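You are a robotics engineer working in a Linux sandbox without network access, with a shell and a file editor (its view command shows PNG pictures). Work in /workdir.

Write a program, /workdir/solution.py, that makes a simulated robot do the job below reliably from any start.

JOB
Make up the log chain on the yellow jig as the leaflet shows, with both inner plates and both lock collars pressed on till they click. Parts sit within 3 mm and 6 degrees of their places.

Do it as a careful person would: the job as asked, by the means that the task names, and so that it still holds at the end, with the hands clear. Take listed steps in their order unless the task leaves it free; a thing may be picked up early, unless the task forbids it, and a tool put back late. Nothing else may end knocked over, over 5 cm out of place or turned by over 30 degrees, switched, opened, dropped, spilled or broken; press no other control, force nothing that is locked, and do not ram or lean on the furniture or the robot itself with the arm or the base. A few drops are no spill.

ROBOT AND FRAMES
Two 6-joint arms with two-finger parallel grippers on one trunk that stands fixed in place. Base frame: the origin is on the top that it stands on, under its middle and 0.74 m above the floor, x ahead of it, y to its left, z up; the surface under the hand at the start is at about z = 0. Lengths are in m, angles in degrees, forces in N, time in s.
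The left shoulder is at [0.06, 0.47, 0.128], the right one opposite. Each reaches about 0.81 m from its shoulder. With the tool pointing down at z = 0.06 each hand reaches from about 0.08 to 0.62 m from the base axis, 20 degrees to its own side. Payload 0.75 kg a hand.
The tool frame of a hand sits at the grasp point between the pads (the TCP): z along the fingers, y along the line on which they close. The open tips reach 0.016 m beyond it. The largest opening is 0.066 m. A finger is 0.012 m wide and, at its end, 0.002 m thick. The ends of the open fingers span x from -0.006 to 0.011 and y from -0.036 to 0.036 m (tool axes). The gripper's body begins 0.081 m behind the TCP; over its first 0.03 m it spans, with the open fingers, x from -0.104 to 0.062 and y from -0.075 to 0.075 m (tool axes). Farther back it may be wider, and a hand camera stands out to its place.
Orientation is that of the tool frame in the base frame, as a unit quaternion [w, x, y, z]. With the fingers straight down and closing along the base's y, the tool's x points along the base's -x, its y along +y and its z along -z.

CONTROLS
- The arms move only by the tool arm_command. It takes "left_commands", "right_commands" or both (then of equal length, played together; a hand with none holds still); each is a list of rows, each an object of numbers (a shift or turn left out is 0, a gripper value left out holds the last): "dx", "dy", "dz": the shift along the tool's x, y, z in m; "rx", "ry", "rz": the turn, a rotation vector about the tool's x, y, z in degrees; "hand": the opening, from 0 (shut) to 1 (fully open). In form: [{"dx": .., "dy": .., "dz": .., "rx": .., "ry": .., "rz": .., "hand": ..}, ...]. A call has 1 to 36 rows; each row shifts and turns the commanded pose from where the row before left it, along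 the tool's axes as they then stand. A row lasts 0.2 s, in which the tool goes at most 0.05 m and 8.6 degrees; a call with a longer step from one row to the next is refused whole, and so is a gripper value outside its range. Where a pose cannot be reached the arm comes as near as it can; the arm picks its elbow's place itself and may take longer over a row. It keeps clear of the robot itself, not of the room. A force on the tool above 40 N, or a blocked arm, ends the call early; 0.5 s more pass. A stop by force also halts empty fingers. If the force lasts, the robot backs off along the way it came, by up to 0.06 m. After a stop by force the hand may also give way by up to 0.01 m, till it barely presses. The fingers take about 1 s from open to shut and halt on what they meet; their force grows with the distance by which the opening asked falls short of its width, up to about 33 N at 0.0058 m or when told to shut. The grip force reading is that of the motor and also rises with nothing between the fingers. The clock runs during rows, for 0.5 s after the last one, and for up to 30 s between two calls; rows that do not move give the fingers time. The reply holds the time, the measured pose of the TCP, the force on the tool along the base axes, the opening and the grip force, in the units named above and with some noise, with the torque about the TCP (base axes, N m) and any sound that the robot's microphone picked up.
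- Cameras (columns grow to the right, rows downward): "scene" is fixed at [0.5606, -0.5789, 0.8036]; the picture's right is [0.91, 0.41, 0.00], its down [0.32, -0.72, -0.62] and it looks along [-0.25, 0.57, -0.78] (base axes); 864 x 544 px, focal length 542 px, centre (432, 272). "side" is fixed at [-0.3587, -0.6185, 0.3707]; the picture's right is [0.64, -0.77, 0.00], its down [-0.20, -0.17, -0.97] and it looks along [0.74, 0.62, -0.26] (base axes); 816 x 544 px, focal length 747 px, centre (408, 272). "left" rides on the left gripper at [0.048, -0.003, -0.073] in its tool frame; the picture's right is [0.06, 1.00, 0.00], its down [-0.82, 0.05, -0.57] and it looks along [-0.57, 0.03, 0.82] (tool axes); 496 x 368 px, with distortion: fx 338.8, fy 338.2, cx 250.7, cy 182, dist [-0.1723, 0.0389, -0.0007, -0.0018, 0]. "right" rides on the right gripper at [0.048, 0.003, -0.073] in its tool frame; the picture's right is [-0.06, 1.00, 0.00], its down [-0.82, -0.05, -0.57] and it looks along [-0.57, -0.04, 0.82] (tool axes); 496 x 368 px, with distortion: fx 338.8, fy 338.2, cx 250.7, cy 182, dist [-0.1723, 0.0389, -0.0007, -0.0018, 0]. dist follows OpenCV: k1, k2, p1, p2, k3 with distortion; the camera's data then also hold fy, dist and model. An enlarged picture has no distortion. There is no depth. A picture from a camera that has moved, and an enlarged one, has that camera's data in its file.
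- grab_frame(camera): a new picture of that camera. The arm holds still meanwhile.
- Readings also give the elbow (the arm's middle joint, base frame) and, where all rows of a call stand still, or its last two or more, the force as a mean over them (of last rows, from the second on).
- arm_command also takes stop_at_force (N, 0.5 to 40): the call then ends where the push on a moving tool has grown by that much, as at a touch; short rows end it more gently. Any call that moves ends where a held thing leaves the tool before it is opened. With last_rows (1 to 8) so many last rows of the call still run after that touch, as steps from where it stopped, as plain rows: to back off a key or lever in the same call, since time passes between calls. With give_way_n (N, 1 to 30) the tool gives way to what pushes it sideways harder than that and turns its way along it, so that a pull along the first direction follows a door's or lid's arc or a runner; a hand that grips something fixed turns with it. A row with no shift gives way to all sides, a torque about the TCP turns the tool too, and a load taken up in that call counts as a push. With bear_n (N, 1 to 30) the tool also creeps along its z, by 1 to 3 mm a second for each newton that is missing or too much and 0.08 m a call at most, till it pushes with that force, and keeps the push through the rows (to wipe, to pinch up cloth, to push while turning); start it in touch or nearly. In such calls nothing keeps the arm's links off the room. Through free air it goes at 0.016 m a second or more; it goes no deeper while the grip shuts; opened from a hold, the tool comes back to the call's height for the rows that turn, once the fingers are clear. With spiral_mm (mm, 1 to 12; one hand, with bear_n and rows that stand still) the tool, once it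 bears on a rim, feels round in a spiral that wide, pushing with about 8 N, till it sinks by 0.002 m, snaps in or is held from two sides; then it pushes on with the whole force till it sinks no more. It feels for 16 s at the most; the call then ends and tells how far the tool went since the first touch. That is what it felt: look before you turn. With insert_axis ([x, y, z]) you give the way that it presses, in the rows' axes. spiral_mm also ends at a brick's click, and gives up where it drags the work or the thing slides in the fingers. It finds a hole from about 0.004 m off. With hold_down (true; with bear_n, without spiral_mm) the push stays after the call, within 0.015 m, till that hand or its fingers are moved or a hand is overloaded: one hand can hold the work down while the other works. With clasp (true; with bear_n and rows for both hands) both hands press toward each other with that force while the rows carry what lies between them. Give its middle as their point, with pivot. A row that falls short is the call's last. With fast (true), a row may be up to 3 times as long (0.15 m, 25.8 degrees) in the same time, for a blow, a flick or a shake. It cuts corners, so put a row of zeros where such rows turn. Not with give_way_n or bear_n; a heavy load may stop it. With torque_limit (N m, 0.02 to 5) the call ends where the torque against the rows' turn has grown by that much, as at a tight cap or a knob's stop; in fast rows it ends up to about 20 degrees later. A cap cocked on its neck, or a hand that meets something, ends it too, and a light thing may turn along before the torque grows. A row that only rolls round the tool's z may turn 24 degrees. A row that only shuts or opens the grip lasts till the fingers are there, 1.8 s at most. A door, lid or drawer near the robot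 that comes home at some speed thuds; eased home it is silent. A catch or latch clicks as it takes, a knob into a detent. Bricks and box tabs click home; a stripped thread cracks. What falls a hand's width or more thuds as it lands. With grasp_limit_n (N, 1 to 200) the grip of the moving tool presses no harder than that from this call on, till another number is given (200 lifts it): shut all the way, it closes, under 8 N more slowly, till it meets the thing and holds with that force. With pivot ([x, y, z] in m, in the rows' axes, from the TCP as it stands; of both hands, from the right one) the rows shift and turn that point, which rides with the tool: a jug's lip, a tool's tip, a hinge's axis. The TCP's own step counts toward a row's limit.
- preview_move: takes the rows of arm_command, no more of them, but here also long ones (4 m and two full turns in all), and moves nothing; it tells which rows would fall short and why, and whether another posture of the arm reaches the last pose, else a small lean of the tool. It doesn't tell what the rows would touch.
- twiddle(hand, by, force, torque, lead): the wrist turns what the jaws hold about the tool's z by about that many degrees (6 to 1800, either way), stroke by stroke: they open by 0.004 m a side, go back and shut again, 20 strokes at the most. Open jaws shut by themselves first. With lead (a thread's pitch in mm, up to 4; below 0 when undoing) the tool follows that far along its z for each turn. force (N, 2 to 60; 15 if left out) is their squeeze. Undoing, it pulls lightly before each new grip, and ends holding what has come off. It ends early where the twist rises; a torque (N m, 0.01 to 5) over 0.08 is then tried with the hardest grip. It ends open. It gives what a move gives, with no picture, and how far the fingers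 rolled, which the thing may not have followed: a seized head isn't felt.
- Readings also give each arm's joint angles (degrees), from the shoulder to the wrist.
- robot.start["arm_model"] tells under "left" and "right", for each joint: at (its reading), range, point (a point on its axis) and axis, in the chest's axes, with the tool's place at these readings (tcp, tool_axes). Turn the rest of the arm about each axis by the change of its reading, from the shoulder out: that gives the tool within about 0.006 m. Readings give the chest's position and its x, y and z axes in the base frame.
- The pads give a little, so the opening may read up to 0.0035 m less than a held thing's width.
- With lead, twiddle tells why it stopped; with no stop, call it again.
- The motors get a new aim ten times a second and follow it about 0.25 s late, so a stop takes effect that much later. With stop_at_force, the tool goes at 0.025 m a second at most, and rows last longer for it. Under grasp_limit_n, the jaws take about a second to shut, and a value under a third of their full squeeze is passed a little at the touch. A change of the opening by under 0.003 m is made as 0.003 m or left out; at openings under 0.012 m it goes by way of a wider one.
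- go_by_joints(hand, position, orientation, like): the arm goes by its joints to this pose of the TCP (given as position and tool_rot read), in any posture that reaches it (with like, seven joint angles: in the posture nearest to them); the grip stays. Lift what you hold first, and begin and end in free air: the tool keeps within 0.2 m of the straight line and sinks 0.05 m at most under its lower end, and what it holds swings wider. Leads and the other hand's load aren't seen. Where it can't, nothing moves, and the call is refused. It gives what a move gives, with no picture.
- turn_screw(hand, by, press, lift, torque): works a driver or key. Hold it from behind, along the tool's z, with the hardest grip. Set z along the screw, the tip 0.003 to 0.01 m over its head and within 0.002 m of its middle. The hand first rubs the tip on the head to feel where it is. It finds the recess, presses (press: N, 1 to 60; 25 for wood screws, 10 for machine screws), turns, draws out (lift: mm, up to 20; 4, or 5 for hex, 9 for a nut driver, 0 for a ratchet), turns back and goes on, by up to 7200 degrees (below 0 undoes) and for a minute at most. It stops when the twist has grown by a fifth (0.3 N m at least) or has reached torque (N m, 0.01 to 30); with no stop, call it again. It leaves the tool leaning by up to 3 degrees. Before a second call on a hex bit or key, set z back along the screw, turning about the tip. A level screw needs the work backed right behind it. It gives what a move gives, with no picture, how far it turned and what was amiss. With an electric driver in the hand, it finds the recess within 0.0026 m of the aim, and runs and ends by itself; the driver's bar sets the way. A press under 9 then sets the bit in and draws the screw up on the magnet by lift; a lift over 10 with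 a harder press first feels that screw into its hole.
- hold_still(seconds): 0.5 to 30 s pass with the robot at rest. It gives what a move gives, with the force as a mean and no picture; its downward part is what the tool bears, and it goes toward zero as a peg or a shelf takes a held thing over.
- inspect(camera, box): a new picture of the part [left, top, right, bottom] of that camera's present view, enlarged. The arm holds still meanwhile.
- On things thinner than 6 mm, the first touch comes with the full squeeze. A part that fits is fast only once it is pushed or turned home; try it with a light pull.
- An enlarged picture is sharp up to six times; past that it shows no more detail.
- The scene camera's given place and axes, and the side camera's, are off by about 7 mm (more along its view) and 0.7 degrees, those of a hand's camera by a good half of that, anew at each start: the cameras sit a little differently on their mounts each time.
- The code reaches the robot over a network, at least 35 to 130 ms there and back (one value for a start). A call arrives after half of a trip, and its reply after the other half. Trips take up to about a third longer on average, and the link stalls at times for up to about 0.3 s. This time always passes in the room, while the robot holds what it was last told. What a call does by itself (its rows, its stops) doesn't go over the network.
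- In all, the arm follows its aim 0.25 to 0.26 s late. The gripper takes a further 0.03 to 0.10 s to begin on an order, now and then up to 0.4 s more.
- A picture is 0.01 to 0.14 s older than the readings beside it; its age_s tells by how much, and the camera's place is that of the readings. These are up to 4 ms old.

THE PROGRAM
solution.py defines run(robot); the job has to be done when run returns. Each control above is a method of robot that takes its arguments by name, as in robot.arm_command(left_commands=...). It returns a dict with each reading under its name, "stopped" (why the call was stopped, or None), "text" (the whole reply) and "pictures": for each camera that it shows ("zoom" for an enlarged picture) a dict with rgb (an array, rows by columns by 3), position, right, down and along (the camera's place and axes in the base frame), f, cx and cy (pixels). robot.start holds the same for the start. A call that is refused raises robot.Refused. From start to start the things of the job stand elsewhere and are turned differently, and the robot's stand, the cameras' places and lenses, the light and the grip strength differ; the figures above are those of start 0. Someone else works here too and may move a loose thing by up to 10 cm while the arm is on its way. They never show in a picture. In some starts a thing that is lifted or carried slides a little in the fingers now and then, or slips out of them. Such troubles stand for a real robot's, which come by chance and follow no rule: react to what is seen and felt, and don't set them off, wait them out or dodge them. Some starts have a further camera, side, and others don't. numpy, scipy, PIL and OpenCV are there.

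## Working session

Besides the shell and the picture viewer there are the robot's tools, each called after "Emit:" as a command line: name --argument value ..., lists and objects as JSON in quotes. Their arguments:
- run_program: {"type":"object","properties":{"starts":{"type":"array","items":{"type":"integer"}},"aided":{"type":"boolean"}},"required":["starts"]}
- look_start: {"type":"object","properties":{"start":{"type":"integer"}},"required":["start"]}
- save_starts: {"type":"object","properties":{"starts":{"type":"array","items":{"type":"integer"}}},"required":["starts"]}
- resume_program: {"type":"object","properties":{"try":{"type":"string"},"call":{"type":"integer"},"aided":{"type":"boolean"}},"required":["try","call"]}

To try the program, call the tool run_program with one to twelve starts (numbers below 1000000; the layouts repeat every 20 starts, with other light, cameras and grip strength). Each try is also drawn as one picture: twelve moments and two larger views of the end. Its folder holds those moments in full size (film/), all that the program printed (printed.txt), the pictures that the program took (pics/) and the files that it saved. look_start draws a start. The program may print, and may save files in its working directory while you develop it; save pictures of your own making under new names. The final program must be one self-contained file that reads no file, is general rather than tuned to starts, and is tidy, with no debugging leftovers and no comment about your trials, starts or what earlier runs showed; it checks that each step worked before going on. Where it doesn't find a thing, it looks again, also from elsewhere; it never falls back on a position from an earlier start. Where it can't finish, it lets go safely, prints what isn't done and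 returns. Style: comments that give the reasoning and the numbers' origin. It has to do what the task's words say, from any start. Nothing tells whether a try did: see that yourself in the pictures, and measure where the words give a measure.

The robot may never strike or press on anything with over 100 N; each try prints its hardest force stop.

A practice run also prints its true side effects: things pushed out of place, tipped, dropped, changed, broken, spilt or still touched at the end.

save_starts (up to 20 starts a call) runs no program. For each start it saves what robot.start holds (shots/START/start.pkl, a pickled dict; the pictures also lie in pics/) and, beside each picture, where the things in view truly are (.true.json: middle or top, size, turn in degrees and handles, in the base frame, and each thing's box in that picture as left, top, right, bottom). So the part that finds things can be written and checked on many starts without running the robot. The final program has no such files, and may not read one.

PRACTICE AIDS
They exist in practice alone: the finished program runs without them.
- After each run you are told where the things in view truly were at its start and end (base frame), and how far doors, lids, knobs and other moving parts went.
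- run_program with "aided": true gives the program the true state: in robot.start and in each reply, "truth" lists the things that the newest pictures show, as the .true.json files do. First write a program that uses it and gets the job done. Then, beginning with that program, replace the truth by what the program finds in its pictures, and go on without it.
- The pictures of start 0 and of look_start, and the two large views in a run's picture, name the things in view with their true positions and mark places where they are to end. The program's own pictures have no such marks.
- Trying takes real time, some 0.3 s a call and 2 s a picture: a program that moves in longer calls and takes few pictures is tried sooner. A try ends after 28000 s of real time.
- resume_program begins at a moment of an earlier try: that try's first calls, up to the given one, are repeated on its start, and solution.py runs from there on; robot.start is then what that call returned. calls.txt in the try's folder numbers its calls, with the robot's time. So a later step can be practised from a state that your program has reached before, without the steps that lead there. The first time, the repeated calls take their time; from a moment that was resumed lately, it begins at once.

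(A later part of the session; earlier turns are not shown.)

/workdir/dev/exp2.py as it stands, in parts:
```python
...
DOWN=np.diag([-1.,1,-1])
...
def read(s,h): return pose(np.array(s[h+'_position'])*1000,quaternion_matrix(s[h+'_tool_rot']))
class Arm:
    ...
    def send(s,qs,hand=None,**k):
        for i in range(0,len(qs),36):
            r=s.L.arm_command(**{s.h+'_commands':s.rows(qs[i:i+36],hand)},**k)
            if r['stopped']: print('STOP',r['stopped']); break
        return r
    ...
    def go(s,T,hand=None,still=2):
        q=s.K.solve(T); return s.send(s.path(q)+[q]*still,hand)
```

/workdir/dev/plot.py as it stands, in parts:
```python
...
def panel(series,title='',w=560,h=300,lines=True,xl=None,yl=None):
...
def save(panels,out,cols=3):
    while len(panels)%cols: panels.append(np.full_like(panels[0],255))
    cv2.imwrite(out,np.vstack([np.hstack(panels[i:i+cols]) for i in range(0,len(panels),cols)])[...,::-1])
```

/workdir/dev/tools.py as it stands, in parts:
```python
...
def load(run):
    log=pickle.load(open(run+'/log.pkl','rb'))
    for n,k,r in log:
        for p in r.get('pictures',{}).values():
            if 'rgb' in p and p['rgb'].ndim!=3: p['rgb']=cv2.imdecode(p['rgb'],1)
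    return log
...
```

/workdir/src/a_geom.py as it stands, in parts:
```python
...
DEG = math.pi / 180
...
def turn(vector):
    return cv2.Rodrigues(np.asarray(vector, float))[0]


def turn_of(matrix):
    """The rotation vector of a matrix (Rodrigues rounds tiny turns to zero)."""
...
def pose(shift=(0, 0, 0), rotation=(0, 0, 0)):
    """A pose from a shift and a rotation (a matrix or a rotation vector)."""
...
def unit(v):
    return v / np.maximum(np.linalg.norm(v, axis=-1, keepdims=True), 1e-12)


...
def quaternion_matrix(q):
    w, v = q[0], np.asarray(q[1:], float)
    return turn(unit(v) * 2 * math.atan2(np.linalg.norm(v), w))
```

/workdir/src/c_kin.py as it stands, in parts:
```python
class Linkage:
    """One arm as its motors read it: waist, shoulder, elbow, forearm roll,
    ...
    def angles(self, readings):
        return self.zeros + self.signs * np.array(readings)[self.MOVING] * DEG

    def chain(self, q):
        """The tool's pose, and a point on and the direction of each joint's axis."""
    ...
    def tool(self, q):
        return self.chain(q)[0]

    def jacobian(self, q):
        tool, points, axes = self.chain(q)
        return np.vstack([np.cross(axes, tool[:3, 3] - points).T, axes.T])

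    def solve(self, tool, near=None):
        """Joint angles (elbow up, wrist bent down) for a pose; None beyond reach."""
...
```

```bash
cd /workdir && sed -E 's/row (2[0-9]|1[0-9]|[0-9]), [0-9, ]+/row \1.. /' runs/006_start7/printed.txt | cut -c1-210
```

```text
left 150 20 0 left hand would fall short: row 21.. (row 21: the arm would meet the robot's body; short by 0.004 m and 2.0 degrees; no clear posture reaches the last pose from here)
left 150 20 90 left hand would fall short: row 6.. (row 6: the arm would meet the robot's body; short by 0.029 m and 11.0 degrees; no clear posture reaches the 
left 150 20 180 left hand would fall short: row 6.. (row 6: the arm would meet the robot's body; short by 0.007 m and 5.0 degrees; no clear posture reaches the l
left 150 130 0 left hand would fall short: row 21.. (row 21: the arm would meet the robot's body; short by 0.005 m and 2.0 degrees; no clear posture reaches the last pose from here; it does with the tool turned
left 150 130 160 left hand would fall short: row 21.. (row 21: the arm would meet the robot's body; short by 0.006 m and 2.0 degrees; no clear posture reaches the last pose from here; it does with the tool turn
left 150 280 0 left hand would fall short: row 21.. (row 21: the arm would meet the robot's body; short by 0.006 m and 2.0 degrees; no clear posture reaches the last pose from here; it does with the tool turned
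left 230 20 0 left hand would fall short: row 21.. (row 21: the arm would meet the robot's body; short by 0.005 m and 1.0 degrees; no clear posture reaches the last pose from here)
left 230 20 90 left hand would fall short: row 21.. (row 21: the arm would meet the robot's body; short by 0.006 m and 1.0 degrees; no clear posture reaches the last pose from here)
left 230 20 180 left hand would fall short: row 21.. (row 21: the arm would meet the robot's body; short by 0.006 m and 1.0 degrees; no clear posture reaches the last pose from here)
left 230 130 0 left hand would fall short: row 21.. (row 21: the arm would meet the robot's body; short by 0.007 m and 2.0 degrees; no clear posture reaches the last pose from here)
left 230 130 160 left hand would fall short: row 21.. (row 21: the arm would meet the robot's body; short by 0.007 m and 2.0 degrees; no clear posture reaches the last pose from here)
left 230 280 0 left hand would fall short: row 21.. (row 21: the arm would meet the robot's body; short by 0.008 m and 2.0 degrees; no clear posture reaches the last pose from here)
left 320 20 0 left hand would fall short: row 21.. (row 21: the arm would meet the robot's body; short by 0.008 m and 2.0 degrees; no clear posture reaches the last pose from here)
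left 320 20 90 left hand would fall short: row 21.. (row 21: the arm would meet the robot's body; short by 0.009 m and 1.0 degrees; no clear posture reaches the last pose from here)
left 320 20 180 left hand would fall short: row 21.. (row 21: the arm would meet the robot's body; short by 0.008 m and 2.0 degrees; no clear posture reaches the last pose from here)
left 320 130 0 left hand would fall short: row 21.. (row 21: the arm would meet the robot's body; short by 0.009 m and 2.0 degrees; no clear posture reaches the last pose from here)
left 320 130 160 left hand would fall short: row 21.. (row 21: the arm would meet the robot's body; short by 0.009 m and 1.0 degrees; no clear posture reaches the last pose from here)
left 320 280 0 left hand would fall short: row 21.. (row 21: the arm would meet the robot's body; short by 0.011 m and 2.0 degrees; no clear posture reaches the last pose from here)
left 420 20 0 left hand would fall short: row 21.. (row 21: the arm would meet the robot's body; short by 0.01 m and 1.0 degrees; no clear posture reaches the last pose from here)
left 420 20 90 left hand would fall short: row 21.. (row 21: the arm would meet the robot's body; short by 0.01 m and 1.0 degrees; no clear posture reaches the last pose from here)
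left 420 20 180 left hand would fall short: row 21.. (row 21: the arm would meet the robot's body; short by 0.009 m and 1.0 degrees; no clear posture reaches the last pose from here)
left 420 130 0 left hand would fall short: row 21.. (row 21: the arm would meet the robot's body; short by 0.012 m and 2.0 degrees; no clear posture reaches the last pose from here)
left 420 130 160 left hand would fall short: row 21.. (row 21: the arm would meet the robot's body; short by 0.01 m and 1.0 degrees; no clear posture reaches the last pose from here)
left 420 280 0 left hand would fall short: row 21.. (row 21: the arm would meet the robot's body; short by 0.013 m and 2.0 degrees; no clear posture reaches the last pose from here)
left 520 20 0 left hand would fall short: row 21.. (row 21: the arm would meet the robot's body; short by 0.011 m and 1.0 degrees; no clear posture reaches the last pose from here)
left 520 20 90 left hand would fall short: row 21.. (row 21: the arm would meet the robot's body; short by 0.013 m and 1.0 degrees; no clear posture reaches the last pose from here)
left 520 20 180 left hand would fall short: row 21.. (row 21: the arm would meet the robot's body; short by 0.013 m and 1.0 degrees; no clear posture reaches the last pose from here)
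left 520 130 0 left hand would fall short: row 21.. (row 21: the arm would meet the robot's body; short by 0.012 m and 1.0 degrees; no clear posture reaches the last pose from here)
left 520 130 160 left hand would fall short: row 21.. (row 21: the arm would meet the robot's body; short by 0.013 m and 1.0 degrees; no clear posture reaches the last pose from here)
right 150 20 0 right hand would fall short: row 22.. (row 22: the arm would meet the robot's body; short by 0.007 m and 3.0 degrees; no clear posture reaches the last pose from here)
right 230 20 0 right hand would fall short: row 21.. (row 21: the arm would meet the robot's body; short by 0.004 m and 1.0 degrees; no clear posture reaches the last pose from here)
right 320 20 0 right hand would fall short: row 21.. (row 21: the arm would meet the robot's body; short by 0.007 m and 1.0 degrees; no clear posture reaches the last pose from here)
right 420 20 0 right hand would fall short: row 21.. (row 21: the arm would meet the robot's body; short by 0.009 m and 1.0 degrees; no clear posture reaches the last pose from here)
right 520 20 0 right hand would fall short: row 21.. (row 21: the arm would meet the robot's body; short by 0.01 m and 1.0 degrees; no clear posture reaches the last pose from here)
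```

```bash
cd /workdir && cat > dev/exp4.py <<'EOF'
def fuse(K,s,h):
    q=K.angles(s[h+'_joint angles']);T,p,a=K.chain(q);R=read(s,h)
    J=np.vstack([np.cross(a,T[:3,3]-p).T,a.T]);Je=np.cross(a,p[2]-p).T*[1,1,0,0,0,0]
    A=np.vstack([J[:3]/.1,J[3:]/(.08*DEG),Je/.15,np.eye(6)/(.05*DEG)])
    b=np.r_[(R[:3,3]-T[:3,3])/.1,turn_of(R[:3,:3]@T[:3,:3].T)/(.08*DEG),(np.array(s[h+'_elbow'])*1000-p[2])/.15,np.zeros(6)]
    return q+np.linalg.lstsq(A,b,rcond=None)[0]
def quat(R):
    v=turn_of(R);a=np.linalg.norm(v);return [math.cos(a/2),*(unit(v)*math.sin(a/2))]
def main(L):
    h='left';a=Arm(L,h);K=a.K;rng=np.random.default_rng(1);b=Arm(L,'right');b.go(pose([330,-420,200],DOWN))
    band=np.array([.27,.75,.5,.2,.15,.35])*DEG;R=[]
    def now(): return fuse(K,L.s,h)
    def err(T): 
        d=K.tool(now());return np.r_[d[:3,3]-T[:3,3],turn_of(d[:3,:3]@T[:3,:3].T)/DEG]
    for P in ([300,30,140],[250,250,140],[380,20,140]):
        T=pose(P,turn(Z*rng.uniform(-1,1))@DOWN)
        r=L.go_by_joints(hand=h,position=[x/1000 for x in P],orientation=[float(x) for x in quat(T[:3,:3])],like=L.s[h+'_joint angles'])
        a.cmd=T;a.q=K.solve(T);print('joints',[l for l in r['text'].split('\n') if not l.startswith(('left_','right','chest'))],(a.q-now())/DEG)
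        a.send([a.q]*3);print('  still',(a.q-now())/DEG)
        for j in range(6):
            out=[]
            q0=a.q.copy()
            for d in (2,0,-2,0):
                a.send([q0+np.eye(6)[j]*d*DEG]*3);out.append((a.q-now())[j]/DEG)
            print('  lag',j,np.array(out))
        for amp,n,per in ((1.6,14,1),(2.2,18,1),(1.5,9,2)):
            E=[]
            for k in range(5):
                T1=T.copy();T1[:3,3]+=rng.normal(0,3,3);q=K.solve(T1)
                qs=[q+band*amp*(1-i/n)*(-1)**i for i in range(n) for _ in range(per)]+[q]
                a.send(qs);E.append(np.r_[err(T1),(q-now())/DEG])
            print('  dither',amp,n,per,np.mean(E,0),np.std(E,0))
        lag=np.array([band,-band]);E=[]
        for k in range(6):
            T1=T.copy();T1[:3,3]+=rng.normal(0,3,3);q=K.solve(T1);e=[]
            for it in range(4):
                q0=now();d=q-q0;mv=np.abs(d)>.04*DEG
                c=np.where(mv,q+np.where(d>0,lag[0],lag[1]),a.q);a.send([c]*2);q1=now()
                for j in range(6):
                    if mv[j]:
                        s=0 if d[j]>0 else 1
                        if abs(q1[j]-q0[j])>.05*DEG: lag[s,j]=c[j]-q1[j]
                        else: lag[s,j]+=d[j]*.5
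                e.append(err(T1)[:3]);R.append((P,k,it,d/DEG,(q1-q0)/DEG,(c-q1)/DEG))
            E.append(e)
        print('  play rms',np.sqrt((np.array(E)**2).mean(0)).ravel(),lag.ravel()/DEG)
    pickle.dump(R,open('R.pkl','wb'))
EOF
cat src/a_geom.py src/c_kin.py dev/exp2.py dev/exp4.py > solution.py
```

```text
(no output)
```

Emit:
run_program --starts '[7]' --aided true

```text
start 7: the program ran to its end; ended at 361 s after 196 calls; force stops 0; side effects: none; picture: runs/007_start7/film.png
truly, at the start (base frame, m): pin link middle [0.187, 0.218, 0.029], turned -5.0 degrees; bush link middle [0.208, 0.32, 0.017], turned 3.0 degrees; chain roller middle [0.301, 0.36, 0.013], turned 135.0 degrees; chain roller middle [0.163, 0.035, 0.013], turned 176.0 degrees; brass shim middle [0.13, 0.111, 0.001], turned 9.0 degrees; bush link middle [0.059, 0.317, 0.017], turned -117.0 degrees; chain roller middle [0.098, -0.111, 0.013], turned 6.0 degrees; chain roller middle [0.091, -0.166, 0.013], turned -51.0 degrees; brass shim middle [0.192, 0.119, 0.001], turned 127.0 degrees; spur plate middle [0.332, -0.21, 0.014], turned -90.0 degrees; inner plate middle [0.173, -0.214, 0.014], turned -94.0 degrees; lock collar middle [0.333, -0.039, 0.006], turned 99.0 degrees; inner plate middle [0.237, -0.211, 0.014], turned -77.0 degrees; lock collar middle [0.317, -0.29, 0.006], turned 175.0 degrees; leaflet middle [0.516, 0.118, 0.133], turned -89.0 degrees; sanding arbor middle [0.205, -0.38, 0.061], turned -90.0 degrees
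truly, at the end (base frame, m): pin link middle [0.187, 0.218, 0.029], turned -5.0 degrees; bush link middle [0.208, 0.32, 0.017], turned 3.0 degrees; chain roller middle [0.301, 0.36, 0.013], turned 135.0 degrees; chain roller middle [0.163, 0.035, 0.013], turned 176.0 degrees; brass shim middle [0.13, 0.111, 0.001], turned 9.0 degrees; bush link middle [0.059, 0.317, 0.017], turned -117.0 degrees; chain roller middle [0.098, -0.111, 0.013], turned 6.0 degrees; chain roller middle [0.091, -0.166, 0.013], turned -51.0 degrees; brass shim middle [0.192, 0.119, 0.001], turned 127.0 degrees; spur plate middle [0.332, -0.21, 0.014], turned -90.0 degrees; inner plate middle [0.173, -0.214, 0.014], turned -94.0 degrees; lock collar middle [0.333, -0.039, 0.006], turned 99.0 degrees; inner plate middle [0.237, -0.211, 0.014], turned -77.0 degrees; lock collar middle [0.317, -0.29, 0.006], turned 175.0 degrees; leaflet middle [0.516, 0.118, 0.133], turned -89.0 degrees; wide washer middle [0.335, -0.4, 0.014], turned 90.0 degrees
-0.78   1.88 -13.15   1.41   0.81  -0.09  -0.04  -1.11  -0.67   0.03   0.15  -0.13] [1.12 0.39 1.4  0.18 0.17 0.13 0.12 0.18 0.16 0.08 0.15 0.07]
  dither 2.2 18 1 [ -0.94   1.69 -13.67   1.54   0.81  -0.03   0.01  -1.23  -0.57  -0.03   0.06  -0.02] [0.86 0.72 1.29 0.14 0.09 0.11 0.11 0.09 0.31 0.08 0.31 0.06]
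  dither 1.5 9 2 [ -1.06   2.47 -11.61   1.6    0.79   0.02  -0.    -1.03  -0.51  -0.06  -0.24   0.02] [0.42 0.46 1.32 0.12 0.15 0.09 0.02 0.15 0.17 0.09 0.11 0.11]
  play rms [0.69 1.21 4.22 0.49 0.62 3.06 0.63 0.98 4.51 0.64 0.43 0.97] [ 0.43 -0.51 -0.26  0.03  0.18  0.17 -0.29 -1.92 -0.98 -0.15 -0.17 -0.13]
joints ['clock: 123.4'] [ 0.33 -1.11 -0.07  0.08 -0.11  0.01]
  still [ 0.31 -1.03 -0.2   0.08 -0.06 -0.06]
  lag 0 [ 0.47 -0.41 -0.4   0.23]
  lag 1 [-0.15 -0.88 -1.1  -0.22]
  lag 2 [-0.22 -1.11 -1.09 -0.48]
  lag 3 [ 0.28 -0.3  -0.15  0.22]
  lag 4 [ 0.27 -0.14 -0.12  0.15]
  lag 5 [ 0.32 -0.57 -0.14  0.31]
  dither 1.6 14 1 [-1.4   2.46 -6.19  0.94  0.72  0.06 -0.06 -0.64 -0.6  -0.06  0.06  0.02] [0.39 0.63 0.75 0.11 0.05 0.15 0.11 0.09 0.15 0.04 0.11 0.06]
  dither 2.2 18 1 [-1.52  2.53 -5.93  0.88  0.71 -0.02 -0.07 -0.57 -0.62 -0.04  0.06 -0.08] [1.06 0.32 0.52 0.13 0.16 0.17 0.16 0.05 0.13 0.05 0.24 0.06]
  dither 1.5 9 2 [-1.09  2.84 -6.69  0.8   0.76 -0.07 -0.24 -0.62 -0.73  0.05  0.25 -0.32] [0.79 0.51 0.5  0.08 0.11 0.13 0.14 0.11 0.1  0.06 0.04 0.05]
  play rms [0.72 1.46 3.34 0.87 0.93 0.66 1.04 1.41 1.43 0.69 0.43 0.93] [-0.03 -0.38 -0.31  0.02  0.24 -0.13 -0.6  -1.14 -0.86  0.08  0.37 -0.64]
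joints ['clock: 243.2'] [-0.31 -0.42 -1.23 -0.1   0.09 -0.18]
  still [-0.29 -0.69 -0.66 -0.14 -0.13 -0.18]
  lag 0 [ 0.19 -0.23  0.02  0.16]
  lag 1 [-0.12 -2.02 -1.86  0.14]
  lag 2 [-1.97 -2.61 -1.82 -1.64]
  lag 3 [ 0.28 -0.14 -0.22 -0.1 ]
  lag 4 [-0.19 -0.49 -0.09  0.23]
  lag 5 [ 0.15 -0.45 -0.26  0.14]
  dither 1.6 14 1 [ -0.47   1.59 -17.01   1.61   1.18   0.02  -0.06  -1.4   -0.68   0.03   0.09  -0.04] [0.96 0.66 3.77 0.19 0.15 0.12 0.13 0.23 0.38 0.06 0.32 0.08]
  dither 2.2 18 1 [ -0.38   1.52 -17.44   1.65   1.25   0.05  -0.08  -1.55  -0.49   0.06  -0.03  -0.02] [0.64 0.66 3.25 0.27 0.14 0.04 0.05 0.19 0.31 0.09 0.25 0.06]
  dither 1.5 9 2 [ -0.85   1.54 -14.96   1.55   1.17  -0.02  -0.04  -1.33  -0.43   0.05  -0.18  -0.05] [0.47 0.67 2.8  0.2  0.18 0.13 0.07 0.35 0.36 0.08 0.27 0.11]
  play rms [0.71 1.13 6.81 0.55 0.76 1.71 1.54 1.04 4.63 1.06 1.67 1.94] [ 0.46 -0.4  -0.74  0.24  0.    0.18 -0.29 -1.99 -1.2  -0.06  0.3  -0.34]
```

```bash
cd /workdir; cat runs/007_start7/printed.txt | cut -c1-250
```

```text
joints ['clock: 3.5'] [-0.34 -2.16  0.05  0.08 -0.22 -0.63]
  still [-0.33 -2.1  -0.03  0.09 -0.17 -0.63]
  lag 0 [ 0.21 -0.27 -0.17  0.12]
  lag 1 [-0.4  -2.07 -2.24 -0.44]
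  lag 2 [ 0.19 -1.32 -1.2  -0.68]
  lag 3 [ 0.01 -0.04 -0.34  0.14]
  lag 4 [ 0.13  0.01 -0.22  0.26]
  lag 5 [-0.01 -0.51 -0.21  0.5 ]
  dither 1.6 14 1 [ -0.78   1.88 -13.15   1.41   0.81  -0.09  -0.04  -1.11  -0.67   0.03   0.15  -0.13] [1.12 0.39 1.4  0.18 0.17 0.13 0.12 0.18 0.16 0.08 0.15 0.07]
  dither 2.2 18 1 [ -0.94   1.69 -13.67   1.54   0.81  -0.03   0.01  -1.23  -0.57  -0.03   0.06  -0.02] [0.86 0.72 1.29 0.14 0.09 0.11 0.11 0.09 0.31 0.08 0.31 0.06]
  dither 1.5 9 2 [ -1.06   2.47 -11.61   1.6    0.79   0.02  -0.    -1.03  -0.51  -0.06  -0.24   0.02] [0.42 0.46 1.32 0.12 0.15 0.09 0.02 0.15 0.17 0.09 0.11 0.11]
  play rms [0.69 1.21 4.22 0.49 0.62 3.06 0.63 0.98 4.51 0.64 0.43 0.97] [ 0.43 -0.51 -0.26  0.03  0.18  0.17 -0.29 -1.92 -0.98 -0.15 -0.17 -0.13]
joints ['clock: 123.4'] [ 0.33 -1.11 -0.07  0.08 -0.11  0.01]
  still [ 0.31 -1.03 -0.2   0.08 -0.06 -0.06]
  lag 0 [ 0.47 -0.41 -0.4   0.23]
  lag 1 [-0.15 -0.88 -1.1  -0.22]
  lag 2 [-0.22 -1.11 -1.09 -0.48]
  lag 3 [ 0.28 -0.3  -0.15  0.22]
  lag 4 [ 0.27 -0.14 -0.12  0.15]
  lag 5 [ 0.32 -0.57 -0.14  0.31]
  dither 1.6 14 1 [-1.4   2.46 -6.19  0.94  0.72  0.06 -0.06 -0.64 -0.6  -0.06  0.06  0.02] [0.39 0.63 0.75 0.11 0.05 0.15 0.11 0.09 0.15 0.04 0.11 0.06]
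  dither 2.2 18 1 [-1.52  2.53 -5.93  0.88  0.71 -0.02 -0.07 -0.57 -0.62 -0.04  0.06 -0.08] [1.06 0.32 0.52 0.13 0.16 0.17 0.16 0.05 0.13 0.05 0.24 0.06]
  dither 1.5 9 2 [-1.09  2.84 -6.69  0.8   0.76 -0.07 -0.24 -0.62 -0.73  0.05  0.25 -0.32] [0.79 0.51 0.5  0.08 0.11 0.13 0.14 0.11 0.1  0.06 0.04 0.05]
  play rms [0.72 1.46 3.34 0.87 0.93 0.66 1.04 1.41 1.43 0.69 0.43 0.93] [-0.03 -0.38 -0.31  0.02  0.24 -0.13 -0.6  -1.14 -0.86  0.08  0.37 -0.64]
joints ['clock: 243.2'] [-0.31 -0.42 -1.23 -0.1   0.09 -0.18]
  still [-0.29 -0.69 -0.66 -0.14 -0.13 -0.18]
  lag 0 [ 0.19 -0.23  0.02  0.16]
  lag 1 [-0.12 -2.02 -1.86  0.14]
  lag 2 [-1.97 -2.61 -1.82 -1.64]
  lag 3 [ 0.28 -0.14 -0.22 -0.1 ]
  lag 4 [-0.19 -0.49 -0.09  0.23]
  lag 5 [ 0.15 -0.45 -0.26  0.14]
  dither 1.6 14 1 [ -0.47   1.59 -17.01   1.61   1.18   0.02  -0.06  -1.4   -0.68   0.03   0.09  -0.04] [0.96 0.66 3.77 0.19 0.15 0.12 0.13 0.23 0.38 0.06 0.32 0.08]
  dither 2.2 18 1 [ -0.38   1.52 -17.44   1.65   1.25   0.05  -0.08  -1.55  -0.49   0.06  -0.03  -0.02] [0.64 0.66 3.25 0.27 0.14 0.04 0.05 0.19 0.31 0.09 0.25 0.06]
  dither 1.5 9 2 [ -0.85   1.54 -14.96   1.55   1.17  -0.02  -0.04  -1.33  -0.43   0.05  -0.18  -0.05] [0.47 0.67 2.8  0.2  0.18 0.13 0.07 0.35 0.36 0.08 0.27 0.11]
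  play rms [0.71 1.13 6.81 0.55 0.76 1.71 1.54 1.04 4.63 1.06 1.67 1.94] [ 0.46 -0.4  -0.74  0.24  0.    0.18 -0.29 -1.99 -1.2  -0.06  0.3  -0.34]
```

```bash
cd /workdir && cat > tmp/t.py <<'EOF'
for f in ('src/a_geom.py','dev/tools.py'): exec(open(f).read())
R=pickle.load(open('runs/007_start7/R.pkl','rb'))
for P,k,it,d,m,l in R:
    if P[0]!=250 and k<4: print(P[0],k,it,'want',d,'moved',m,'lag',l)
EOF
python3 tmp/t.py
```

```text
300 0 0 want [ 0.19 -0.73 -1.59  0.07  0.42  0.1 ] moved [ 0.25  0.02 -0.99  0.38  0.31  0.31] lag [ 0.21 -1.51 -1.1  -0.11  0.26  0.14]
300 0 1 want [-0.06 -0.76 -0.6  -0.31  0.11 -0.21] moved [-0.07 -0.03 -0.48 -0.26  0.21 -0.64] lag [-0.25 -1.85 -1.23 -0.24  0.15  0.08]
300 0 2 want [ 0.02 -0.73 -0.12 -0.04 -0.1   0.43] moved [ 0.01 -0.11 -0.64 -0.2  -0.12  0.01] lag [-0.26 -2.12 -0.72 -0.09 -0.14  0.57]
300 0 3 want [ 0.01 -0.62  0.51  0.16  0.01  0.43] moved [-0.04 -0.72  1.06  0.05 -0.17  0.44] lag [-0.22 -2.01 -0.05 -0.01  0.03  0.35]
300 1 0 want [ 0.44 -0.06  0.54  0.1  -0.74  0.38] moved [ 0.28 -0.04  0.47  0.07 -0.88  0.37] lag [ 0.37 -2.03  0.03  0.03  0.    0.36]
300 1 1 want [ 0.16 -0.02  0.07  0.03  0.14  0.02] moved [ 0.04 -0.2   0.35  0.09  0.06  0.19] lag [ 0.49 -1.83 -0.25 -0.06  0.23  0.18]
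300 1 2 want [ 0.12  0.18 -0.27 -0.06  0.08 -0.17] moved [ 0.05  1.29 -0.1  -0.03  0.21  0.02] lag [ 0.51 -0.37 -0.89 -0.12  0.1  -0.1 ]
300 1 3 want [ 0.06 -1.12 -0.18 -0.03 -0.13 -0.18] moved [ 0.11 -1.03 -0.32 -0.1   0.01 -0.21] lag [ 0.46 -2.13 -0.75 -0.02 -0.14  0.02]
300 2 0 want [-0.23  0.3  -1.49  0.07  1.1  -0.16] moved [-0.41  0.51 -1.5   0.29  1.27  0.01] lag [-0.07 -0.57 -0.74 -0.19 -0.07 -0.15]
300 2 1 want [ 0.18 -0.21  0.01 -0.21 -0.18 -0.17] moved [ 0.19 -0.44 -0.09 -0.33 -0.08 -0.18] lag [ 0.45 -1.9  -0.66 -0.   -0.17 -0.05]
300 2 2 want [-0.01  0.23  0.1   0.11 -0.1   0.01] moved [ 0.05  0.    0.53 -0.05 -0.59  0.01] lag [ 0.4  -0.35 -0.68 -0.02  0.32 -0.06]
300 2 3 want [-0.06  0.22 -0.43  0.16  0.49 -0.  ] moved [ 0.    0.14 -0.13 -0.03  0.33  0.  ] lag [-0.14 -0.38 -1.05  0.06  0.08 -0.06]
300 3 0 want [-0.37 -1.37  2.65  0.19 -1.34 -0.31] moved [-0.31 -1.06  1.63  0.11 -0.54 -0.44] lag [-0.17 -2.21  0.34  0.03 -0.47  0.08]
300 3 1 want [-0.06 -0.31  1.02  0.08 -0.8   0.13] moved [ 0.   -0.74  1.71  0.01 -1.4   0.  ] lag [-0.23 -1.79 -0.36  0.1   0.13  0.49]
300 3 2 want [-0.06  0.42 -0.7   0.07  0.61  0.13] moved [-0.04  0.67 -1.05  0.26  0.81  0.29] lag [-0.21 -0.62 -0.7  -0.12 -0.12  0.26]
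300 3 3 want [-0.02 -0.24  0.35 -0.19 -0.2  -0.17] moved [-0.06 -0.18  0.43 -0.11 -0.3  -0.02] lag [-0.15 -1.85 -0.44 -0.09  0.24 -0.08]
380 0 0 want [-0.38 -3.51  3.93  0.2  -2.53 -0.25] moved [-0.11 -2.02  4.34  0.06 -2.39 -0.2 ] lag [-0.54 -2.24  0.08  0.34 -0.29 -0.39]
380 0 1 want [-0.27 -1.49 -0.42  0.14 -0.14 -0.04] moved [-0.25 -1.61 -0.06  0.19 -0.43 -0.11] lag [-0.57 -2.11 -0.86  0.3   0.01 -0.33]
380 0 2 want [-0.02  0.13 -0.36 -0.05  0.3   0.06] moved [-0.04  1.11 -0.3  -0.34 -0.17  0.26] lag [-0.53 -0.24 -0.92  0.1   0.62  0.15]
380 0 3 want [ 0.02 -0.99 -0.06  0.3   0.47 -0.2 ] moved [-0.22 -0.95 -0.06  0.58  1.02 -0.23] lag [-0.31 -2.14 -0.92  0.01  0.06 -0.31]
380 1 0 want [ 0.33  0.77 -2.58 -0.28  1.21  0.12] moved [ 0.11  1.01 -2.5  -0.02  1.36 -0.04] lag [ 0.48 -0.47 -1.   -0.16 -0.09  0.3 ]
380 1 1 want [ 0.21 -0.24 -0.08 -0.26 -0.14  0.15] moved [ 0.25 -0.4  -0.53 -0.21 -0.    0.28] lag [ 0.44 -1.98 -0.55 -0.1  -0.13  0.08]
380 1 2 want [-0.04  0.17  0.45 -0.05 -0.14 -0.12] moved [-0.35 -0.04  1.17 -0.17 -0.29 -0.39] lag [-0.26 -0.27 -0.63  0.02  0.08 -0.04]
380 1 3 want [ 0.31  0.21 -0.72  0.12  0.15  0.27] moved [ 0.38  0.18 -0.28  0.17  0.1  -0.01] lag [ 0.37 -0.37 -0.98 -0.04 -0.04  0.36]
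380 2 0 want [ 0.27  1.34 -1.58 -0.06 -0.13  0.62] moved [ 0.32  1.57 -1.89 -0.12  0.26  0.33] lag [ 0.32 -0.59 -0.67  0.08 -0.31  0.5 ]
380 2 1 want [-0.05 -0.23  0.31  0.06 -0.4   0.29] moved [-0.   -0.15  0.38 -0.12 -0.96  0.56] lag [-0.3  -2.05 -0.71  0.14  0.26  0.23]
380 2 2 want [-0.05 -0.08 -0.07  0.18  0.57 -0.27] moved [-0.01 -0.5   0.59  0.05 -0.17 -0.  ] lag [-0.31 -1.63 -1.33  0.27  0.69 -0.31]
380 2 3 want [-0.03  0.42 -0.66  0.13  0.74 -0.27] moved [ 0.   -0.01 -0.41  0.2   0.8  -0.07] lag [-0.32 -0.16 -1.58  0.2   0.63 -0.37]
380 3 0 want [ 0.69  1.48 -2.08 -0.07  0.72  0.53] moved [ 0.69  1.21 -1.96 -0.08  0.83  0.8 ] lag [ 0.33 -0.11 -1.7   0.09  0.52 -0.04]
380 3 1 want [ 0.    0.27 -0.12  0.01 -0.11 -0.27] moved [ 0.01  0.54 -0.56 -0.1   0.05 -0.42] lag [ 0.31 -0.38 -1.26  0.19  0.1  -0.23]
380 3 2 want [-0.01 -0.27  0.44  0.11 -0.16  0.15] moved [0.05 0.07 0.09 0.02 0.1  0.02] lag [ 0.26 -1.97 -0.35  0.29 -0.16  0.09]
380 3 3 want [-0.06 -0.34  0.35  0.08 -0.26  0.13] moved [-0.01 -0.07  0.24  0.01 -0.27 -0.  ] lag [-0.35 -2.24 -0.24  0.33 -0.15  0.17]
```

```bash
cd /workdir && cat > tmp/t.py <<'EOF'
for f in ('src/a_geom.py','src/c_kin.py','dev/tools.py','dev/plot.py'): exec(open(f).read())
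def read(s,h): return pose(np.array(s[h+'_position'])*1000,quaternion_matrix(s[h+'_tool_rot']))
exec(open('dev/exp4.py').read().split('def main')[0])
log=pickle.load(open('runs/007_start7/log.pkl','rb'));st=log[0][2];h='left';K=Linkage(st,h);cmd=read(st,h);D=[];g=-1
for i,(n,k,r) in enumerate(log):
    if n=='go_by_joints': cmd=pose(np.array(k['position'])*1000,quaternion_matrix(k['orientation']));g+=1
    if n=='arm_command' and h+'_commands' in k:
        for w in k[h+'_commands']: cmd=cmd@pose(np.array([w['dx'],w['dy'],w['dz']])*1000,np.array([w['rx'],w['ry'],w['rz']])*DEG)
        q=fuse(K,r,h);qc=K.solve(cmd,q);J=K.jacobian(q);J[:3]/=1000
        tau=J.T@np.r_[r.get(h+'_mean force',r[h+'_force']),r[h+'_wrist_torque']]
        D.append((g,(qc-q)/DEG,tau,q/DEG,qc/DEG))
pan=[]
for j in range(6):
    pan.append(panel([([d[1][j] for d in D if d[0]==g],[d[2][j] for d in D if d[0]==g]) for g in range(3)],f'joint {j}: tau vs lag',lines=False))
for j in range(6):
    d=[x for x in D if x[0]==0];pan.append(panel([(range(len(d)),[x[1][j] for x in d]),(range(len(d)),[x[2][j]*(-.4,-.4,-.4,-2,-2,-5)[j] for x in d])],f'joint {j}'))
save(pan,'tmp/a.png')
EOF
python3 tmp/t.py
```

```text
(no output)
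```

View /workdir/tmp/a.png

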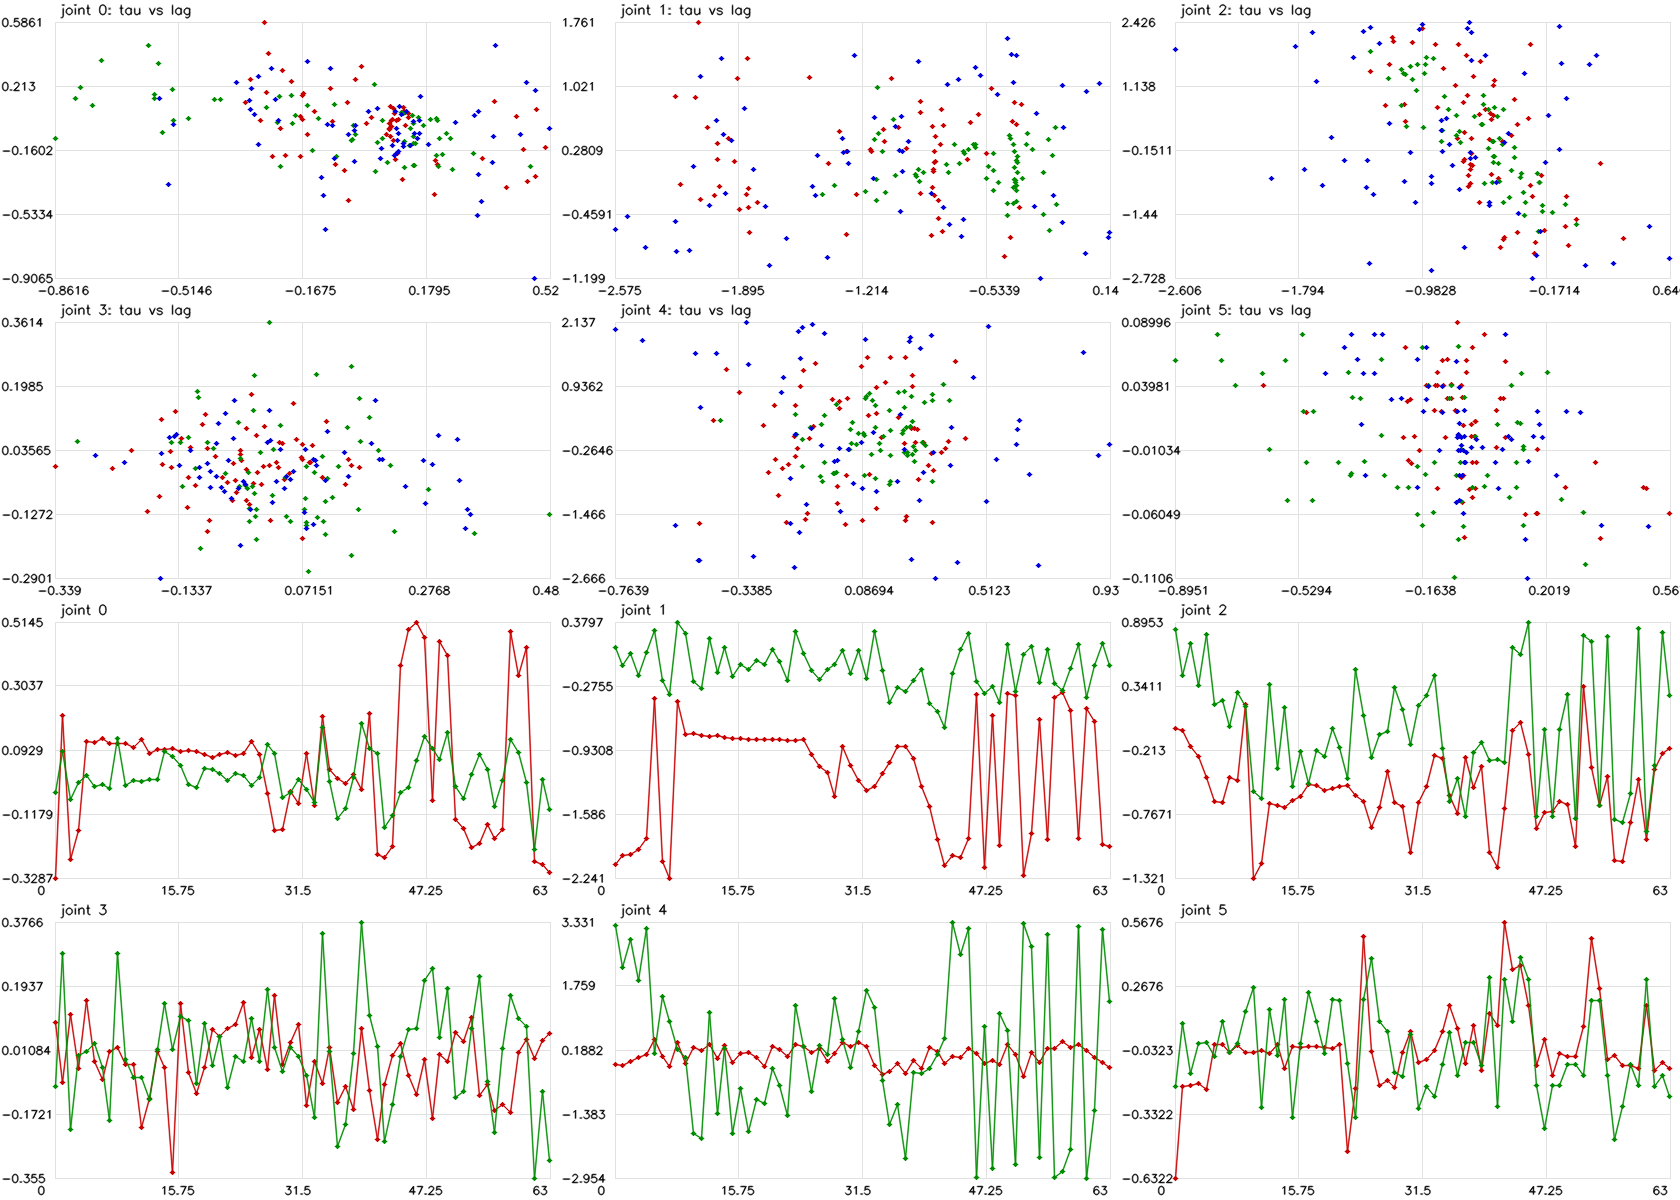

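```bash
cd /workdir && sed -n '1,/^def main/p' dev/exp4.py | grep -v '^def main' > dev/exp5.py && cat >> dev/exp5.py <<'EOF'
def main(L):
    h='left';a=Arm(L,h);K=a.K;rng=np.random.default_rng(1);b=Arm(L,'right');b.go(pose([330,-420,200],DOWN))
    def now(): return fuse(K,L.s,h)
    def show(t): 
        q=now();print(t,'%.2f'%L.s['clock'],(a.q-q)/DEG,K.tool(q)[:3,3]-K.tool(a.q)[:3,3],L.s[h+'_force'])
    for P in ([300,30,140],):
        T=pose(P,turn(Z*rng.uniform(-1,1))@DOWN)
        a.go(T,still=0);show('go')
        for i in range(8): L.hold_still(seconds=.5);show('hold')
        for i in range(3): L.hold_still(seconds=3);show('hold3')
        for i in range(8): a.send([a.q]);show('zero')
        for i in range(6): L.arm_command(right_commands=[{}]);show('other')
        for i in range(14): a.send([a.q+np.r_[0,0,0,0,.1,0]*DEG]);show('pitch')
        for i in range(10): a.send([a.q+np.r_[0,0,0,.1,0,0]*DEG]);show('roll')
        for i in range(24): a.send([K.solve(pose(-Z)@a.cmd)]);show('down')
        for i in range(10): a.send([K.solve(pose(-Z*i/5)@a.cmd) for i in range(1,11)]);show('slow')
EOF
cat src/a_geom.py src/c_kin.py dev/exp2.py dev/exp5.py > solution.py
```

```text
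(no output)
```

Emit:
run_program --starts '[7]' --aided true

```text
start 7: the program ran to its end; ended at 100 s after 85 calls; force stops 0; side effects: none; picture: runs/008_start7/film.png
truly, at the start (base frame, m): pin link middle [0.187, 0.218, 0.029], turned -5.0 degrees; bush link middle [0.208, 0.32, 0.017], turned 3.0 degrees; chain roller middle [0.301, 0.36, 0.013], turned 135.0 degrees; chain roller middle [0.163, 0.035, 0.013], turned 176.0 degrees; brass shim middle [0.13, 0.111, 0.001], turned 9.0 degrees; bush link middle [0.059, 0.317, 0.017], turned -117.0 degrees; chain roller middle [0.098, -0.111, 0.013], turned 6.0 degrees; chain roller middle [0.091, -0.166, 0.013], turned -51.0 degrees; brass shim middle [0.192, 0.119, 0.001], turned 127.0 degrees; spur plate middle [0.332, -0.21, 0.014], turned -90.0 degrees; inner plate middle [0.173, -0.214, 0.014], turned -94.0 degrees; lock collar middle [0.333, -0.039, 0.006], turned 99.0 degrees; inner plate middle [0.237, -0.211, 0.014], turned -77.0 degrees; lock collar middle [0.317, -0.29, 0.006], turned 175.0 degrees; leaflet middle [0.516, 0.118, 0.133], turned -89.0 degrees; sanding arbor middle [0.205, -0.38, 0.061], turned -90.0 degrees
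truly, at the end (base frame, m): pin link middle [0.187, 0.218, 0.029], turned -5.0 degrees; bush link middle [0.208, 0.32, 0.017], turned 3.0 degrees; chain roller middle [0.301, 0.36, 0.013], turned 135.0 degrees; chain roller middle [0.163, 0.035, 0.013], turned 176.0 degrees; brass shim middle [0.13, 0.111, 0.001], turned 9.0 degrees; bush link middle [0.059, 0.317, 0.017], turned -117.0 degrees; chain roller middle [0.098, -0.111, 0.013], turned 6.0 degrees; chain roller middle [0.091, -0.166, 0.013], turned -51.0 degrees; brass shim middle [0.192, 0.119, 0.001], turned 127.0 degrees; spur plate middle [0.332, -0.21, 0.014], turned -90.0 degrees; inner plate middle [0.173, -0.214, 0.014], turned -94.0 degrees; lock collar middle [0.333, -0.039, 0.006], turned 99.0 degrees; inner plate middle [0.237, -0.211, 0.014], turned -77.0 degrees; lock collar middle [0.317, -0.29, 0.006], turned 175.0 degrees; wide washer middle [0.335, -0.4, 0.014], turned 90.0 degrees; pilot drill middle [0.205, -0.44, 0.059], turned 90.0 degrees
[1.1, -3.3, 0.5]
down 59.30 [ 0.03 -0.04  0.18  0.17 -0.04  0.07] [-0.51 -0.89  0.59] [1.2, -2.6, 0.8]
down 60.10 [ 0.03 -0.02  0.31  0.16 -0.03  0.07] [-0.2  -1.39  1.4 ] [0.9, -4.1, 1.9]
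down 60.90 [ 0.04 -0.02  0.01  0.18  0.08  0.06] [-0.68 -0.72 -0.16] [2.4, -4.2, 1.5]
down 61.80 [ 0.04  0.   -0.11  0.17  0.11  0.06] [-0.89 -0.4  -0.57] [2.1, -4.4, 0.5]
down 62.60 [ 0.04  0.05 -0.02  0.16 -0.01  0.06] [-0.87 -0.33  0.36] [0.7, -1.6, 0.2]
down 63.40 [ 0.03  0.04 -0.14  0.16  0.11  0.06] [-0.83 -0.24 -0.37] [2.1, -3.6, 1.9]
down 64.20 [ 0.03  0.07 -0.23  0.16  0.1   0.05] [-1.    0.1  -0.57] [2.4, -4.4, 0.8]
down 65.00 [ 0.03  0.12 -0.12  0.17  0.03  0.05] [-0.91 -0.05  0.38] [1.8, -3.6, 0.7]
down 65.90 [ 0.03  0.16 -0.14  0.16  0.14  0.05] [-0.79 -0.37  0.64] [1.2, -3.0, 1.7]
down 66.70 [ 0.01  0.24 -0.26  0.19  0.19  0.04] [-0.82 -0.02  0.71] [2.6, -3.5, 0.7]
down 67.50 [ 0.01  0.28 -0.23  0.2   0.26  0.04] [-0.7  -0.36  1.18] [0.9, -2.1, 1.0]
down 68.30 [ 0.01  0.3  -0.37  0.21  0.32  0.04] [-0.9  -0.06  0.69] [1.8, -4.1, 1.3]
down 69.20 [ 0.01  0.32 -0.23  0.22  0.25  0.03] [-0.71 -0.35  1.6 ] [0.4, -1.5, 1.1]
down 70.00 [ 0.01  0.35 -0.17  0.18  0.25  0.03] [-0.52 -0.53  2.17] [1.3, -2.2, 1.9]
down 70.80 [ 0.01  0.36 -0.    0.17  0.09  0.03] [-0.43 -0.61  3.07] [0.6, -2.7, 1.0]
down 71.60 [-0.01  0.4  -0.39  0.19  0.27  0.02] [-0.8   0.29  1.45] [1.0, -2.9, 1.2]
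down 72.40 [-0.02  0.42 -0.25  0.18  0.11  0.02] [-0.71  0.3   2.37] [1.2, -1.7, 1.8]
down 73.30 [-0.01  0.46 -0.18  0.16  0.13  0.02] [-0.52 -0.06  3.05] [0.4, -1.4, 1.6]
down 74.10 [-0.02  0.48 -0.04  0.21 -0.    0.01] [-0.53 -0.18  3.98] [0.7, -2.0, 1.7]
slow 76.70 [-0.    0.46 -0.03 -0.05 -0.1  -0.01] [0.01 0.43 3.81] [-0.6, -0.5, 1.4]
slow 79.30 [-0.    0.5   0.13 -0.05 -0.09 -0.02] [ 0.34 -0.23  5.01] [-0.8, 2.0, 2.0]
slow 82.00 [ 0.01  0.55 -0.19 -0.04  0.07 -0.02] [-0.12  0.42  3.77] [0.7, -2.1, 2.3]
slow 84.60 [-0.01  0.62 -0.17 -0.05 -0.02 -0.03] [-0.06  0.66  4.48] [0.6, -1.4, 1.1]
slow 87.20 [-0.01  0.66 -0.23 -0.06  0.02 -0.03] [-0.06  0.75  4.58] [0.4, -0.6, 2.4]
slow 89.80 [-0.02  0.72 -0.26 -0.07  0.12 -0.04] [0.12 0.58 4.91] [0.0, -1.1, 2.2]
slow 92.40 [-0.01  0.76 -0.06 -0.06 -0.04 -0.04] [0.23 0.28 6.23] [-0.9, 0.6, 2.2]
slow 95.10 [-0.01  0.82 -0.51 -0.04  0.18 -0.05] [-0.38  1.2   4.48] [0.9, -1.7, 1.7]
slow 97.70 [-0.03  0.9  -0.37 -0.07  0.04 -0.05] [-0.09  1.18  5.88] [-0.4, 1.3, 1.3]
slow 100.30 [-0.02  0.77 -0.11 -0.07 -0.15 -0.06] [0.11 0.76 6.13] [0.7, 0.3, 0.8]
```

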